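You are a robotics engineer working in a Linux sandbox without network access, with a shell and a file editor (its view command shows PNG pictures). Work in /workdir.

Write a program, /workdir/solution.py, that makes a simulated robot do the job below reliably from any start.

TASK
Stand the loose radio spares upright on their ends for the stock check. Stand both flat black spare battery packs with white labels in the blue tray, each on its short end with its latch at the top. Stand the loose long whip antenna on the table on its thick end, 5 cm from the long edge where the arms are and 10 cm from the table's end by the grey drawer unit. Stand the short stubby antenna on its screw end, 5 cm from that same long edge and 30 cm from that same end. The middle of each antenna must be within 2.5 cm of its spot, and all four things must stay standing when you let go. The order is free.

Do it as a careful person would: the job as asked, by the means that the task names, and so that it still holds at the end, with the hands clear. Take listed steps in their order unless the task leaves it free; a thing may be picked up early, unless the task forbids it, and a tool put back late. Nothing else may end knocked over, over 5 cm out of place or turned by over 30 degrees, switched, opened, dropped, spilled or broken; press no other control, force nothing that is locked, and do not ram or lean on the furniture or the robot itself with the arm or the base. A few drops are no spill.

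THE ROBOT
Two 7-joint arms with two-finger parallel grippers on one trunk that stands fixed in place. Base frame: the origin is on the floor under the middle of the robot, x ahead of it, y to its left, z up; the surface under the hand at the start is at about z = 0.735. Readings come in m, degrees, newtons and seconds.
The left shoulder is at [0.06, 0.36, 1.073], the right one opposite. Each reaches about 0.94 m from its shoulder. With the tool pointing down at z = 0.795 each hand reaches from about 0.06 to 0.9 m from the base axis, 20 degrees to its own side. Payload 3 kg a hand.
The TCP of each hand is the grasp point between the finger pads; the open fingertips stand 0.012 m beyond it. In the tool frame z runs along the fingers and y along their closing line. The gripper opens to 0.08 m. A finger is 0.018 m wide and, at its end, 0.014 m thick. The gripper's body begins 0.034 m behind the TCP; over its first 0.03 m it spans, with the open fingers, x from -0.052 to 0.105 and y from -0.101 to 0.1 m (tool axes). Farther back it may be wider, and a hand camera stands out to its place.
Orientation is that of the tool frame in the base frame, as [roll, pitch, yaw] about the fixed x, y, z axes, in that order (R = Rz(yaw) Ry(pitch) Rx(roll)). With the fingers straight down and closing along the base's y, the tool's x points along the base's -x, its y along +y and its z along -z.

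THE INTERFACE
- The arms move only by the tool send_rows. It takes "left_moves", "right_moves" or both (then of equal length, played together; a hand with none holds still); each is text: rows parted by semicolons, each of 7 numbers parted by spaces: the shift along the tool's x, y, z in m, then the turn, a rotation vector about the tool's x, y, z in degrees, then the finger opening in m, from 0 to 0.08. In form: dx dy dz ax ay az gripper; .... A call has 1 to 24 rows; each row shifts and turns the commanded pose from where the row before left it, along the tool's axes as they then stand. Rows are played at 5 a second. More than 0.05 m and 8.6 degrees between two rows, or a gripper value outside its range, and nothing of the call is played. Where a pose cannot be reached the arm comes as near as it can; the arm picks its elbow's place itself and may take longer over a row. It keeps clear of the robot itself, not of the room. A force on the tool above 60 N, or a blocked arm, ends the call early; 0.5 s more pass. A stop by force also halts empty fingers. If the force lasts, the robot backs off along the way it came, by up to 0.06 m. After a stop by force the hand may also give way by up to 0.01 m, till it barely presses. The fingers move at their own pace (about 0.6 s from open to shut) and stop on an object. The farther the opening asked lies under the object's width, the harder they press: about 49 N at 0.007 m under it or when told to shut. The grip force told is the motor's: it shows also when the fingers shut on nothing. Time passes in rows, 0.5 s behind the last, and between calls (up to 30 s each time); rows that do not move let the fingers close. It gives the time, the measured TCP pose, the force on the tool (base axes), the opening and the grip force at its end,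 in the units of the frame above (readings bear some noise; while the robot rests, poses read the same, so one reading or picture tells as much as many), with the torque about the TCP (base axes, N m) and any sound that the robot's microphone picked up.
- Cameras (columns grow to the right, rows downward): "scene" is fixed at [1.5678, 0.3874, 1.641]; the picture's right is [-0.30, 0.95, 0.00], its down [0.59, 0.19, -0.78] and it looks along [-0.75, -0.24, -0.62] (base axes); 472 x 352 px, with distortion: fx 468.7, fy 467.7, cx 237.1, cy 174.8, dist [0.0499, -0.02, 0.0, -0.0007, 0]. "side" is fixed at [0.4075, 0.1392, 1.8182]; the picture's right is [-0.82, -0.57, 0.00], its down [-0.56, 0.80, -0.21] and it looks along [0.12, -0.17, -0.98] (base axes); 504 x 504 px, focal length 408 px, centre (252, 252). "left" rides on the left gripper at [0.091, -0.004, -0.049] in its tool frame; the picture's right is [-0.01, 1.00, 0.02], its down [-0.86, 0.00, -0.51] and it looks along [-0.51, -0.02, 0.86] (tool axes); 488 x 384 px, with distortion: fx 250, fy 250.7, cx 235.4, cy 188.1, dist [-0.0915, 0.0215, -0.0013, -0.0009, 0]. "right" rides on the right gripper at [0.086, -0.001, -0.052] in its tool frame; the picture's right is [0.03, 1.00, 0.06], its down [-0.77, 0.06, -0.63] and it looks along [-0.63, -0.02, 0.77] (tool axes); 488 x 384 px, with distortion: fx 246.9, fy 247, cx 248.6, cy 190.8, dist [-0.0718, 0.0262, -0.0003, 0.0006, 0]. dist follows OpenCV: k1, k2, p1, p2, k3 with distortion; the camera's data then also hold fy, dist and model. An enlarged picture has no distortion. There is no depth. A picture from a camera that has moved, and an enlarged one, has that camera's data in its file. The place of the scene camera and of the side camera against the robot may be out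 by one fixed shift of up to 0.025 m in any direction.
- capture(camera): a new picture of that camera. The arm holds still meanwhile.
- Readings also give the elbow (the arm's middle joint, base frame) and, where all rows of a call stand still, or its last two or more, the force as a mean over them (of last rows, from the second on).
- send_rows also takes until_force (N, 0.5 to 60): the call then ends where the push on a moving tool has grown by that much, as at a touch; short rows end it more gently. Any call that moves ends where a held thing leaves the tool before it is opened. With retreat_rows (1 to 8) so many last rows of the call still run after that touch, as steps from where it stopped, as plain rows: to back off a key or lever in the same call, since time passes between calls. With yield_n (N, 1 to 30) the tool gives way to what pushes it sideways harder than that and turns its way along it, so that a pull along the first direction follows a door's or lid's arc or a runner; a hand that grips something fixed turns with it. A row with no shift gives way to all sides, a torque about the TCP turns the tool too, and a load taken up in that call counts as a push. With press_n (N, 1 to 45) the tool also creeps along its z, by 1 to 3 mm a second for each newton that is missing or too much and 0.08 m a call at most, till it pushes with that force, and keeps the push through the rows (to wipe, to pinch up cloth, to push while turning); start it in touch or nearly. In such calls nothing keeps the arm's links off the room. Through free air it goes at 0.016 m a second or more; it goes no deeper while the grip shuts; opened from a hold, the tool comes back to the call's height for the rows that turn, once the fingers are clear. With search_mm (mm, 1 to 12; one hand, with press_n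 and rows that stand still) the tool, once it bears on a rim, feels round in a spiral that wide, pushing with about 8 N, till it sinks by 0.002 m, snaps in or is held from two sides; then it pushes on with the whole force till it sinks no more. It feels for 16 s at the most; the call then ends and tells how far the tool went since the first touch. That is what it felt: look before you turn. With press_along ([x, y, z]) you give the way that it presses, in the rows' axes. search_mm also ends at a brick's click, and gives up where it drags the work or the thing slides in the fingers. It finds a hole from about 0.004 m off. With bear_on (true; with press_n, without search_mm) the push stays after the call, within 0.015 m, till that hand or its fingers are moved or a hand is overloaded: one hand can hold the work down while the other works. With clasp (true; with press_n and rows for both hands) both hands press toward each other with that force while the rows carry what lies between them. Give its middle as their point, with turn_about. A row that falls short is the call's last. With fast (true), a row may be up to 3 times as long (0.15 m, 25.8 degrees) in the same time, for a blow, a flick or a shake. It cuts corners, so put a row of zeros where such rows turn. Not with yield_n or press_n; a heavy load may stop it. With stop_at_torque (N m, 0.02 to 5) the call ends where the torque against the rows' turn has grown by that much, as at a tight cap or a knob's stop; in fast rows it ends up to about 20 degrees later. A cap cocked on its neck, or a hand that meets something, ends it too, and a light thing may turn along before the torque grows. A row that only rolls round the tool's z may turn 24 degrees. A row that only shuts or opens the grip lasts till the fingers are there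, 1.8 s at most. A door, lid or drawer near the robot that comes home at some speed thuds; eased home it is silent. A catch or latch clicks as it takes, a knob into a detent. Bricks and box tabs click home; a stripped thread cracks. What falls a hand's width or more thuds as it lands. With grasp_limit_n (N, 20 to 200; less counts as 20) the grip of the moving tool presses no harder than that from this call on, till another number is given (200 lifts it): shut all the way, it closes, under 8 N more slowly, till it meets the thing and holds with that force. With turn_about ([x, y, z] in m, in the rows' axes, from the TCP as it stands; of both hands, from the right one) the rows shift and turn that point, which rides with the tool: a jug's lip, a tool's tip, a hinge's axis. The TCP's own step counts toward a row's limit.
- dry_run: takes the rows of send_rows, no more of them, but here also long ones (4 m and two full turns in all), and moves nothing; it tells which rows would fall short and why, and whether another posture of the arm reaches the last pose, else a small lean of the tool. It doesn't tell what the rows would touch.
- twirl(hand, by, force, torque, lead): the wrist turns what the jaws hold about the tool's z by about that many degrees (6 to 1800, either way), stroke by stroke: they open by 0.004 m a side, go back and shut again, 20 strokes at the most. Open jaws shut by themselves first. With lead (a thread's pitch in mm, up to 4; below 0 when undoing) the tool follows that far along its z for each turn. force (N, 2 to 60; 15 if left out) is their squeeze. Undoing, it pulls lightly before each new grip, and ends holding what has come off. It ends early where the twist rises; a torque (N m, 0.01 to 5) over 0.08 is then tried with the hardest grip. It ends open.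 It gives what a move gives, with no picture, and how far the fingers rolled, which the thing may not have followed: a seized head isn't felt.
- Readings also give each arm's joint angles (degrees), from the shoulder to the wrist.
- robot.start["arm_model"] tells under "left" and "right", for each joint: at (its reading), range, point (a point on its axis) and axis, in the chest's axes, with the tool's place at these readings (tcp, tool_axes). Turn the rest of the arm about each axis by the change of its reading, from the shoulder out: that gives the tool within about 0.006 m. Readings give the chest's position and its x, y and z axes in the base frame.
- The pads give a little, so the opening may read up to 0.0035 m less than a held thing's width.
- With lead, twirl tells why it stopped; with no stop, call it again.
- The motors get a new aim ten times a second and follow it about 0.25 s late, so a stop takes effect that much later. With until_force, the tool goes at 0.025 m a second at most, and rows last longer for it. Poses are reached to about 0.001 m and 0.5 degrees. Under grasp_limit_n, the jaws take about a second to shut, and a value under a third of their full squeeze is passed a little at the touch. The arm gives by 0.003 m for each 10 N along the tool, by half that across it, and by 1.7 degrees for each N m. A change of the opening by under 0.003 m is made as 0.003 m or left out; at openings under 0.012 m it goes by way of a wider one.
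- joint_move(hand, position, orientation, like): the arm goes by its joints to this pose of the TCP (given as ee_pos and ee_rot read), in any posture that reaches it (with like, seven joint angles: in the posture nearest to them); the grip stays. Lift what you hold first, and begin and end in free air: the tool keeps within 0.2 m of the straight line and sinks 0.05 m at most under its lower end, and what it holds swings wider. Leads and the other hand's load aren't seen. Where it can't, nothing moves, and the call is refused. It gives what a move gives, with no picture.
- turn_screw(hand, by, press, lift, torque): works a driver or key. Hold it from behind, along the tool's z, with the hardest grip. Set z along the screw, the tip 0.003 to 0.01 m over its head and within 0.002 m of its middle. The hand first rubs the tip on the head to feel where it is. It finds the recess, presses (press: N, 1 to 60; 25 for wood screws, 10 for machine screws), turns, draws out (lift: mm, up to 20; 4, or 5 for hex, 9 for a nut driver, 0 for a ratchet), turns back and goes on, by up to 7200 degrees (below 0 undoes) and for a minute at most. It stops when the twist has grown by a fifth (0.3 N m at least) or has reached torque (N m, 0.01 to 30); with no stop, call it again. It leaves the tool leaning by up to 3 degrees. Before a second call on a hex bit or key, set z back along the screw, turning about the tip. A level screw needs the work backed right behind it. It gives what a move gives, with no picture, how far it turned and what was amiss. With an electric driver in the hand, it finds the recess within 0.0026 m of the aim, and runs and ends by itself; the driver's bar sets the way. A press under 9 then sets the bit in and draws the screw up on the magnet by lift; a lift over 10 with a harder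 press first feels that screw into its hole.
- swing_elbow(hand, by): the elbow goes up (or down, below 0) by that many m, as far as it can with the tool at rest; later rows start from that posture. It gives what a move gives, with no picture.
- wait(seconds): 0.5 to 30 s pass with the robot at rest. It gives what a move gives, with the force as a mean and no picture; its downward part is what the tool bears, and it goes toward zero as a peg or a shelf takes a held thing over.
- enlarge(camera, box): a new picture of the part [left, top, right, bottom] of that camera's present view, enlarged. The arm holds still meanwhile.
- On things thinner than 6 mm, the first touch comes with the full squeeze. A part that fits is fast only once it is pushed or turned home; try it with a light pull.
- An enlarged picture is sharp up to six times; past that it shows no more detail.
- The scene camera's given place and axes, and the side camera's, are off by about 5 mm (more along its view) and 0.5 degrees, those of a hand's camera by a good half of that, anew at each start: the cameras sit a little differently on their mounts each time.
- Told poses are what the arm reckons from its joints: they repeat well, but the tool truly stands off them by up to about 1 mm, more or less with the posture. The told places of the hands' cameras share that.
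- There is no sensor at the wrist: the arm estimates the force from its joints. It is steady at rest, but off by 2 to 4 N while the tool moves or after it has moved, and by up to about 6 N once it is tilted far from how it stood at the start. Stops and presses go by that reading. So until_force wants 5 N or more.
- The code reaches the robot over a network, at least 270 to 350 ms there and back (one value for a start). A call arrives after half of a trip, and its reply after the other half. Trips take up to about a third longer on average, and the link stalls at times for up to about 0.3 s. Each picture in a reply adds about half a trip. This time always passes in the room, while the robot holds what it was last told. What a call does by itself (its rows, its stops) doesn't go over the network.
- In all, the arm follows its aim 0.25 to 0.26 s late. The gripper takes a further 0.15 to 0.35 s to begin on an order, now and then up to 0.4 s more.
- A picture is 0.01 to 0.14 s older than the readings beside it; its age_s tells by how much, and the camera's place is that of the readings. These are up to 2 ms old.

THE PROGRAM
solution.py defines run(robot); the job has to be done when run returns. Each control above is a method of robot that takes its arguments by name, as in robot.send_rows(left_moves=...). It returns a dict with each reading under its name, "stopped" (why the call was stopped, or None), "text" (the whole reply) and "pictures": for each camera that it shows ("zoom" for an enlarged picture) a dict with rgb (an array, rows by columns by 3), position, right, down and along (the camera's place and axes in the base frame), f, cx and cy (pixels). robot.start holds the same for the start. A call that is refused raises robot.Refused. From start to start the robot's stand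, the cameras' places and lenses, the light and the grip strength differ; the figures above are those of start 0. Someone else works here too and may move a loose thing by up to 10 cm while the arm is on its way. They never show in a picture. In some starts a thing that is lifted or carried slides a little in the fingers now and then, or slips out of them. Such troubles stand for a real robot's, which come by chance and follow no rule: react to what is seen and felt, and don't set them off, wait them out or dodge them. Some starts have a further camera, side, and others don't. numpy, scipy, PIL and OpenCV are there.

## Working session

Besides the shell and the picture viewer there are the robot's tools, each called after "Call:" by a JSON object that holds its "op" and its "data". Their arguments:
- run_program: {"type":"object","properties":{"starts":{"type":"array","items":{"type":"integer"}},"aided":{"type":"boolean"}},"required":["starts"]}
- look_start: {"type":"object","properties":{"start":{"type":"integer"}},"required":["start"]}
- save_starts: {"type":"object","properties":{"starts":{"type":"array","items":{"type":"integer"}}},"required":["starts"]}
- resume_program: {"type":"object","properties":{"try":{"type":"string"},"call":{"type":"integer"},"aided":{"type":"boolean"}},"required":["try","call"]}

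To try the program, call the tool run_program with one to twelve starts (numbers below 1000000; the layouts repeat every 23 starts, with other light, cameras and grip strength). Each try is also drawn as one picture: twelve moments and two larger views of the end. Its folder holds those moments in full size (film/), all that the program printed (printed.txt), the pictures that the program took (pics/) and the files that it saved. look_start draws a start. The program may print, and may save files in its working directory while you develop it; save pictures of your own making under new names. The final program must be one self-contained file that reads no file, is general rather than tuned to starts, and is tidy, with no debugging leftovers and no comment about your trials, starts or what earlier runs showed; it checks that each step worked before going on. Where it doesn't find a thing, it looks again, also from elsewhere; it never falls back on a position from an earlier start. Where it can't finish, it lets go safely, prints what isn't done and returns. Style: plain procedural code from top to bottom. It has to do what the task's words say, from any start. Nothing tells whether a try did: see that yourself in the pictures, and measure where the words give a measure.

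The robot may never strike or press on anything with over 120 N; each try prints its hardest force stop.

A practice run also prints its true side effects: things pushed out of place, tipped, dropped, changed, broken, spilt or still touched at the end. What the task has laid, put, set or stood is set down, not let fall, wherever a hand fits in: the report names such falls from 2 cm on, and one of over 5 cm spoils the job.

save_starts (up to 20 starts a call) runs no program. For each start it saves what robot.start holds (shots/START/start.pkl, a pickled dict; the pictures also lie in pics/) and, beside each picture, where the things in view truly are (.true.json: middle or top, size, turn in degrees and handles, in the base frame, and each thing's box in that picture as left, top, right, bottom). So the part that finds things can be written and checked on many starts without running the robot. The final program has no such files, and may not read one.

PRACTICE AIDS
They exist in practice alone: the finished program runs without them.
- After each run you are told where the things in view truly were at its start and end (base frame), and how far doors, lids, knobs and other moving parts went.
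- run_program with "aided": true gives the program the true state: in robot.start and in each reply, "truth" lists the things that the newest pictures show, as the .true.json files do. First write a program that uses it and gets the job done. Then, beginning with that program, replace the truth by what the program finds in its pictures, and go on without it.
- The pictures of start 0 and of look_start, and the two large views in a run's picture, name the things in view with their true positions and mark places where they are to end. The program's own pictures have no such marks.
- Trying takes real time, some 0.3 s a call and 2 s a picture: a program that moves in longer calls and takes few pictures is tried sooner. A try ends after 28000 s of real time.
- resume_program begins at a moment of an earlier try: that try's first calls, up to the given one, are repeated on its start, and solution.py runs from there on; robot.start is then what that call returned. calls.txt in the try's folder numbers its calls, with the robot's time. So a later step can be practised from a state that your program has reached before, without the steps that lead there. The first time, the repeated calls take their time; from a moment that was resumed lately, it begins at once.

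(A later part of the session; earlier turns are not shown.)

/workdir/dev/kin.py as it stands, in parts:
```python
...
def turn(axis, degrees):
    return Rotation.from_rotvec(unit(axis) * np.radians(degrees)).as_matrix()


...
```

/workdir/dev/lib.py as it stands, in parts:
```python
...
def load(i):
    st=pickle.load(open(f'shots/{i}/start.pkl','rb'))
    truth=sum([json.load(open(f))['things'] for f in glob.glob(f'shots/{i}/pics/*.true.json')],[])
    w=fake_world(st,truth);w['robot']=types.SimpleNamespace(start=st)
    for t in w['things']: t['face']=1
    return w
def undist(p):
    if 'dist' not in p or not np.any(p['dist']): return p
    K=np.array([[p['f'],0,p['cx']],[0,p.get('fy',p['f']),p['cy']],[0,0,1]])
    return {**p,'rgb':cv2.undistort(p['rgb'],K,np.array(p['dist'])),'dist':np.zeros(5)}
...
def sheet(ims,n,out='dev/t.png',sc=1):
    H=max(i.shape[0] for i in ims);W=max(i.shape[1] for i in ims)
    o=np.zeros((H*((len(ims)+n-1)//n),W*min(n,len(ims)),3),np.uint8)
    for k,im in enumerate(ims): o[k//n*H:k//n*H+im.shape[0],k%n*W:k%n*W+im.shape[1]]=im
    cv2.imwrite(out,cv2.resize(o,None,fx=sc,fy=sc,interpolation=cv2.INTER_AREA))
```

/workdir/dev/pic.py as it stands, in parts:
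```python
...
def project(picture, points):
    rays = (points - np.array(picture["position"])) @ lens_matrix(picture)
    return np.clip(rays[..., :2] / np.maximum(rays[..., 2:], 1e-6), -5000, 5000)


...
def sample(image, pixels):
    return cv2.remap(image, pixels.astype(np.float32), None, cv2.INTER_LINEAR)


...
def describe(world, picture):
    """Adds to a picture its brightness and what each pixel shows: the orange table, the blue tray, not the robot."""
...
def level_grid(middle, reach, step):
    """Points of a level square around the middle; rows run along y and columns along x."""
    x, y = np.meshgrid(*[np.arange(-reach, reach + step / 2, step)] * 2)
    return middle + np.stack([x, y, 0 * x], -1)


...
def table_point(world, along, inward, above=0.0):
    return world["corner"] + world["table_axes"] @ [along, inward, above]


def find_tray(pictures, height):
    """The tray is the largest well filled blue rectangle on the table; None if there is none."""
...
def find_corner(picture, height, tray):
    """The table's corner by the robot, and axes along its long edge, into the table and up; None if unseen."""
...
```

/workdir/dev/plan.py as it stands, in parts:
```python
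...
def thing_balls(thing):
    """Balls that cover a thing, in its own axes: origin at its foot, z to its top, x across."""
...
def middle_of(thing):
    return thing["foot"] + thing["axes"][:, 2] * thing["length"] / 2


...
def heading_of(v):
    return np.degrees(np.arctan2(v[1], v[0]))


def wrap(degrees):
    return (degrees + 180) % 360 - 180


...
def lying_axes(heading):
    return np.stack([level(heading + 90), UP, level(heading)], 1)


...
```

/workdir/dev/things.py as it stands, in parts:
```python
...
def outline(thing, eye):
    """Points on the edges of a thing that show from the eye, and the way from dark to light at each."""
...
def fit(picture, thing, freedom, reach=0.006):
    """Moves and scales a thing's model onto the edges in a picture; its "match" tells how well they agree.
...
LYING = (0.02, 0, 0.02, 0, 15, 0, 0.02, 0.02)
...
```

```bash
cd /workdir && cat > dev/t_corner2.py <<'E'
exec(open('dev/lib.py').read())
ims=[]
for s in (0,1,22):
    w=load(s);P=[]
    for tag,cam,p,now in pickle.load(open(f'runs/009_start{s}/col.pkl','rb')):
        if tag=='survey':
            w['now']=now;P.append(describe(w,undist(p)))
    z=w['corner'][2];tr=find_tray(P[2:],z);c=find_corner(P[0],z,tr)
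    print(s,(1000*(tr['middle']-w['tray']['middle'])@w['table_axes']).round(),(1000*(tr['half']-w['tray']['half'])).round(),(1000*(c[0]-w['corner'])@w['table_axes']).round(),'%.1f'%wrap(heading_of(c[1][:,0])-heading_of(w['table_axes'][:,0])))
    for p in (P[0],P[2]):
        im=p['rgb'][:,:,::-1].copy();im[p['table']>0.5]//=2;im[p['tray']>0.5]=(255,200,0);im[p['seen']<0.5]//=3
        for cc,ax,col in((w['corner'],w['table_axes'],(0,255,0)),(*c,(255,255,255))):
            q=project(p,np.array([cc+0.3*ax[:,0],cc,cc+0.3*ax[:,1]])).astype(np.int32);cv2.polylines(im,[q],False,col)
        ims.append(im)
sheet(ims[::2]+ims[1::2],3)
for i in range(40):
    w=load(i);p=describe(w,undist(w['now']['pictures']['scene']));z=w['corner'][2]
    tr=find_tray([p],z);c=tr and find_corner(p,z,tr)
    if not c: print(i,'FAIL',tr);continue
    print(i,(1000*(c[0]-w['corner'])@w['table_axes'])[:2].round(),'%.1f'%wrap(heading_of(c[1][:,0])-heading_of(w['table_axes'][:,0])),end=' | ' if i%6<5 else '\n')
E
python3 dev/t_corner2.py
```

```text
0 [-1. -2.  0.] [-1. -0.] [-6.  3.  0.] -0.1
1 [-6. -1.  0.] [-1.  1.] [-1. -1.  0.] -0.5
22 [ 0. -3.  0.] [-1. -0.] [-12.   2.   0.] 0.3
0 [ -6. -12.] 1.1 | 1 [ -9. -22.] 0.0 | 2 [ 4. -1.] 0.1 | 3 [-19.  -4.] 0.9 | 4 [-33. -34.] -0.2 | 5 [-7. -6.] 0.2
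6 [-33. -24.] 0.4 | 7 [-7.  3.] 0.1 | 8 [-20.  -3.] 0.8 | 9 [-15. -24.] -0.6 | 10 [-14. -21.] 0.5 | 11 [-36.   1.] -0.1
12 [-47. -24.] 0.0 | 13 [-8. -8.] 0.3 | 14 [-10.   2.] -0.0 | 15 [-12.  11.] -0.5 | 16 [-22.   5.] 0.3 | 17 [-11. -12.] -0.8
18 [-20.   6.] -0.0 | 19 [-29.  -1.] -0.4 | 20 [-15. -30.] -0.2 | 21 [-17. -11.] -0.3 | 22 [-47.   8.] 0.3 | 23 [-21.   3.] -0.2
24 [-15.   0.] -0.3 | 25 [-14.   4.] 0.8 | 26 [-46.   5.] 0.3 | 27 [-38.   0.] -0.1 | 28 [-13.  -3.] 0.2 | 29 [ 4. -8.] -0.0
30 [-40.   6.] 0.1 | 31 [19. 22.] 0.2 | 32 [-18. -26.] -1.3 | 33 [  3. -12.] -0.6 | 34 [-46. -29.] 0.0 | 35 [-30.  18.] 0.8
36 [-19. -23.] -0.1 | 37 [19. -6.] -0.1 | 38 [-23. -26.] -0.2 | 39 [-4.  9.] -0.2 | 
```

View /workdir/dev/t.png

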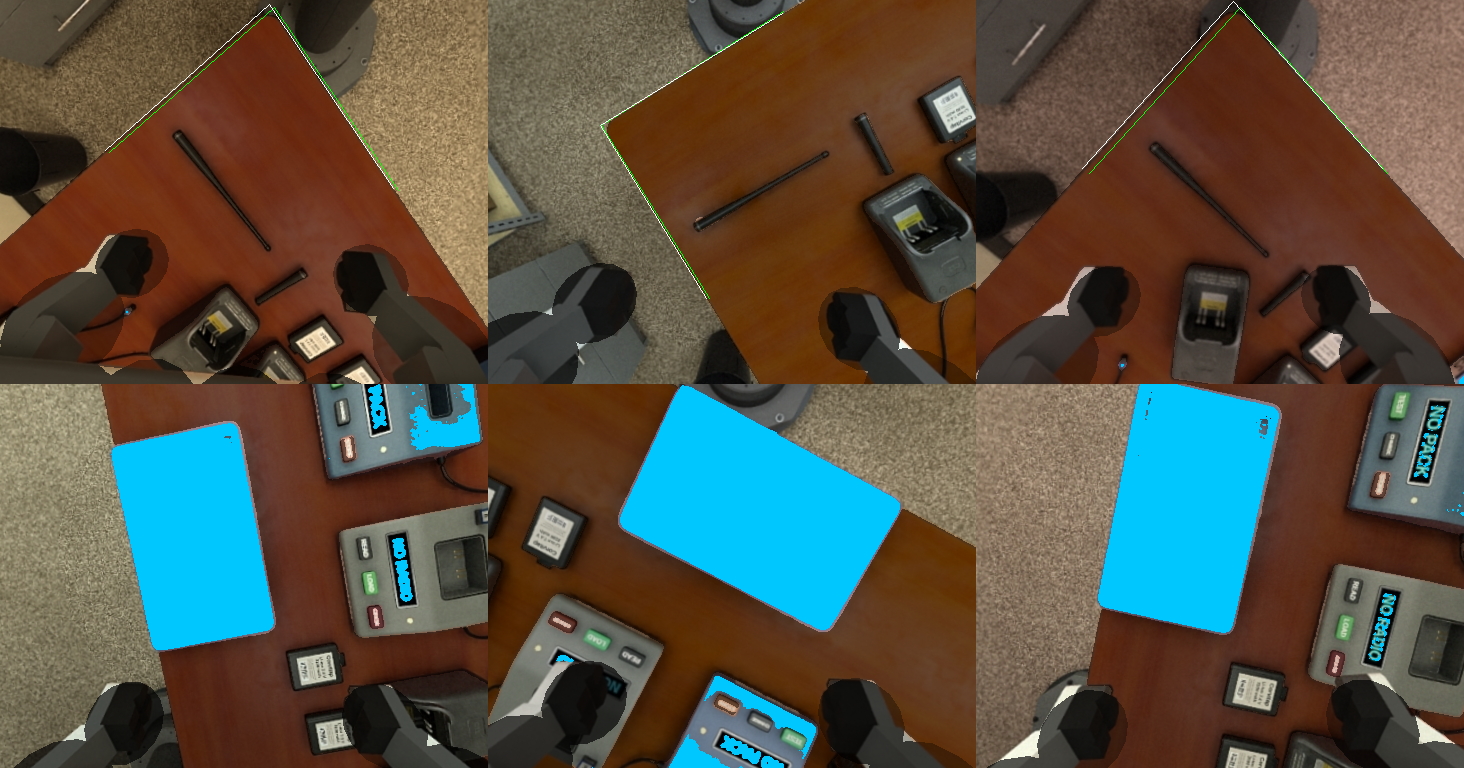

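```bash
cd /workdir && cat >> dev/things.py <<'E'


def floor_at(world, point):
    return world["corner"][2] + 0.003 * (tray_margin(world, point) > 0)


def tray_margin(world, point):
    """How far inside the tray's rim a point is."""
    tray = world["tray"]
    return (tray["half"] - np.abs((point - tray["middle"]) @ tray["axes"])[:2]).min()


def is_upright(thing):
    return thing["axes"][2, 2] > 0.8


def resting(world, thing, point, heading, upright):
    """The thing lying or standing with its middle over the point; a lying antenna's thin end sags."""
    axes = lying_axes(heading) @ turn([1, 0, 0], -90 if upright else 1.05 * (thing["kind"] != "battery"))
    foot = point - axes[:, 2] * thing["length"] / 2
    foot[2] = floor_at(world, point) + thing["thickness"] / 2 * (not upright)
    return {**thing, "foot": foot, "axes": axes}


def lying_heading(thing):
    return heading_of(thing["axes"][:, 0]) - 90


def body_points(thing):
    return thing["foot"] + thing_balls(thing) @ thing["axes"].T


def surroundings(thing, margin=0.03):
    return np.concatenate([body_points(thing) + margin * way for way in (*np.eye(3), *-np.eye(3))])


def likely_poses(world, picture, models, shifts):
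    """The models, each at that one of the shifts where its outline parts dark from light best; the best first."""
    brightness = np.log(picture["value"] + 15)
    unexplained = picture["seen"] - np.maximum(picture["table"], picture["tray"]) * (picture["value"] > 70)
    found = []
    for model in models:
        points, normals = outline(model, np.array(picture["position"]))
        places = shifts[sample(unexplained, project(picture, shifts + middle_of(model))[None])[0] > 0.5]
        for every in (11, 1) if len(places) else ():
            light, dark = (project(picture, places[:, None] + (points + step * normals)[::every]) for step in (0.003, -0.003))
            contrast = np.clip(sample(brightness, light) - sample(brightness, dark), -0.3, 0.7)
            score = (0.25 + (contrast - 0.25) * sample(picture["seen"], dark)).mean(1)
            places = places[np.argsort(-score)[:40]]
        if len(places):
            found.append((score.max(), {**model, "foot": model["foot"] + places[0]}))
    return [model for _, model in sorted(found, key=lambda pair: -pair[0])]
E
cat > dev/t_edge.py <<'E'
exec(open('dev/lib.py').read())
def one(w,p):
    z=w['corner'][2];c=find_corner(p,z,w['tray'])
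    t0=w['things'][3];t0=resting(w,dict(t0,length=t0['length']-0.003),middle_of(t0),lying_heading(t0),False)
    L=likely_poses(w,p,[t0],level_grid(np.zeros(3),0.06,0.003).reshape(-1,3))
    if not L or not c: return
    t=fit(p,L[0],LYING);e=(middle_of(t)-middle_of(t0))@w['table_axes']
    if t['match']<0.7: return
    pu=table_point(w,0,0.2);pv=table_point(w,0.15,0)
    du=(c[0]-pu)@c[1][:,0];dv=(c[0]-pv)@c[1][:,1]
    return 1000*np.array([du,dv,e[0],e[1],du-e[0],dv-e[1],t['length']-t0['length']])
for s in (0,1,22):
    w=load(s);tag,cam,p,now=pickle.load(open(f'runs/009_start{s}/col.pkl','rb'))[0];w['now']=now
    print(s,one(w,describe(w,undist(p))).round(1))
for cam in('side','scene','right'):
    R=[]
    for i in range(40):
        w=load(i)
        if cam in w['now']['pictures']:
            r=one(w,describe(w,undist(w['now']['pictures'][cam])))
            if r is not None and np.abs(r[4:6]).max()<30: R.append(r)
    if R: print(cam,len(R),np.median(R,0).round(1),np.std(R,0).round(1))
E
python3 dev/t_edge.py
```

```text
0 [-6.7  3.1  0.   3.7 -6.8 -0.6  3.6]
1 [-3.1  0.1  1.2  2.2 -4.3 -2.1 -0.4]
22 [-10.7   1.4  -2.9   0.5  -7.9   0.9   4.6]
side 40 [-14.3  -3.1  -6.5  -0.2  -8.6  -3.4   3.6] [11.1 10.8 10.8 11.3  3.3  2.9  2.2]
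scene 37 [-16.7  -6.5  -7.5  -2.9 -10.9  -4.6   2. ] [15.  12.9 14.4 11.6  4.9  3.3  2.4]
right 3 [-6.  -0.4 -2.6 -2.8 -3.5  4.5 -0. ] [2.  2.9 3.7 2.6 1.7 1.  0.3]
```

```bash
cd /workdir && wc -l dev/{kin,plan,motion,pic,things}.py && grep -n "^def \|^[A-Z_, ]* = " dev/things.py dev/pic.py
```

```text
   59 dev/kin.py
  262 dev/plan.py
  125 dev/motion.py
  160 dev/pic.py
  155 dev/things.py
  761 total
dev/things.py:5:SIZES = {"battery": (0.0725, 0.0585, 0.0148), "stubby": (0.0935, 0.0162, 0.0162), "whip": (0.218, 0.0162, 0.0162)}
dev/things.py:6:TAPERS = {"stubby": ([0, 0.045, 0.055, 0.07, 0.085, 0.2, 0.35, 0.45, 0.96, 0.97, 1],
dev/things.py:10:ROUNDING, LABEL, LATCH = 0.003, (0.686, 0.171, 0.858), (0.342, 1.03, 1.153)
dev/things.py:13:def antenna_edges(thing, eye):
dev/things.py:27:def battery_edges(thing, eye):
dev/things.py:45:def outline(thing, eye):
dev/things.py:56:def edge_offsets(picture, points, normals, reach):
dev/things.py:70:def fit(picture, thing, freedom, reach=0.006):
dev/things.py:96:LYING = (0.02, 0, 0.02, 0, 15, 0, 0.02, 0.02)
dev/things.py:97:HELD = (0.002, 0.006, 0.02, 15, 3, 2, 0, 0)
dev/things.py:100:def shifted(thing, by, degrees=0.0, about=0.5):
dev/things.py:106:def floor_at(world, point):
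dev/things.py:110:def tray_margin(world, point):
dev/things.py:116:def is_upright(thing):
dev/things.py:120:def resting(world, thing, point, heading, upright):
dev/things.py:128:def lying_heading(thing):
dev/things.py:132:def body_points(thing):
dev/things.py:136:def surroundings(thing, margin=0.03):
dev/things.py:140:def likely_poses(world, picture, models, shifts):
dev/pic.py:5:def lens_matrix(picture):
dev/pic.py:11:def project(picture, points):
dev/pic.py:16:def in_picture(picture, pixels, margin=1):
dev/pic.py:20:def sample(image, pixels):
dev/pic.py:24:def robot_mask(world, picture):
dev/pic.py:41:def describe(world, picture):
dev/pic.py:51:def take_picture(world, camera, around=None):
dev/pic.py:65:def camera_mount(world, hand):
dev/pic.py:73:def camera_now(world, camera):
dev/pic.py:81:def level_grid(middle, reach, step):
dev/pic.py:87:def from_above(picture, layer, grid):
dev/pic.py:93:def table_point(world, along, inward, above=0.0):
dev/pic.py:97:def find_tray(pictures, height):
dev/pic.py:119:RIM = 0.026
dev/pic.py:122:def find_corner(picture, height, tray):
```

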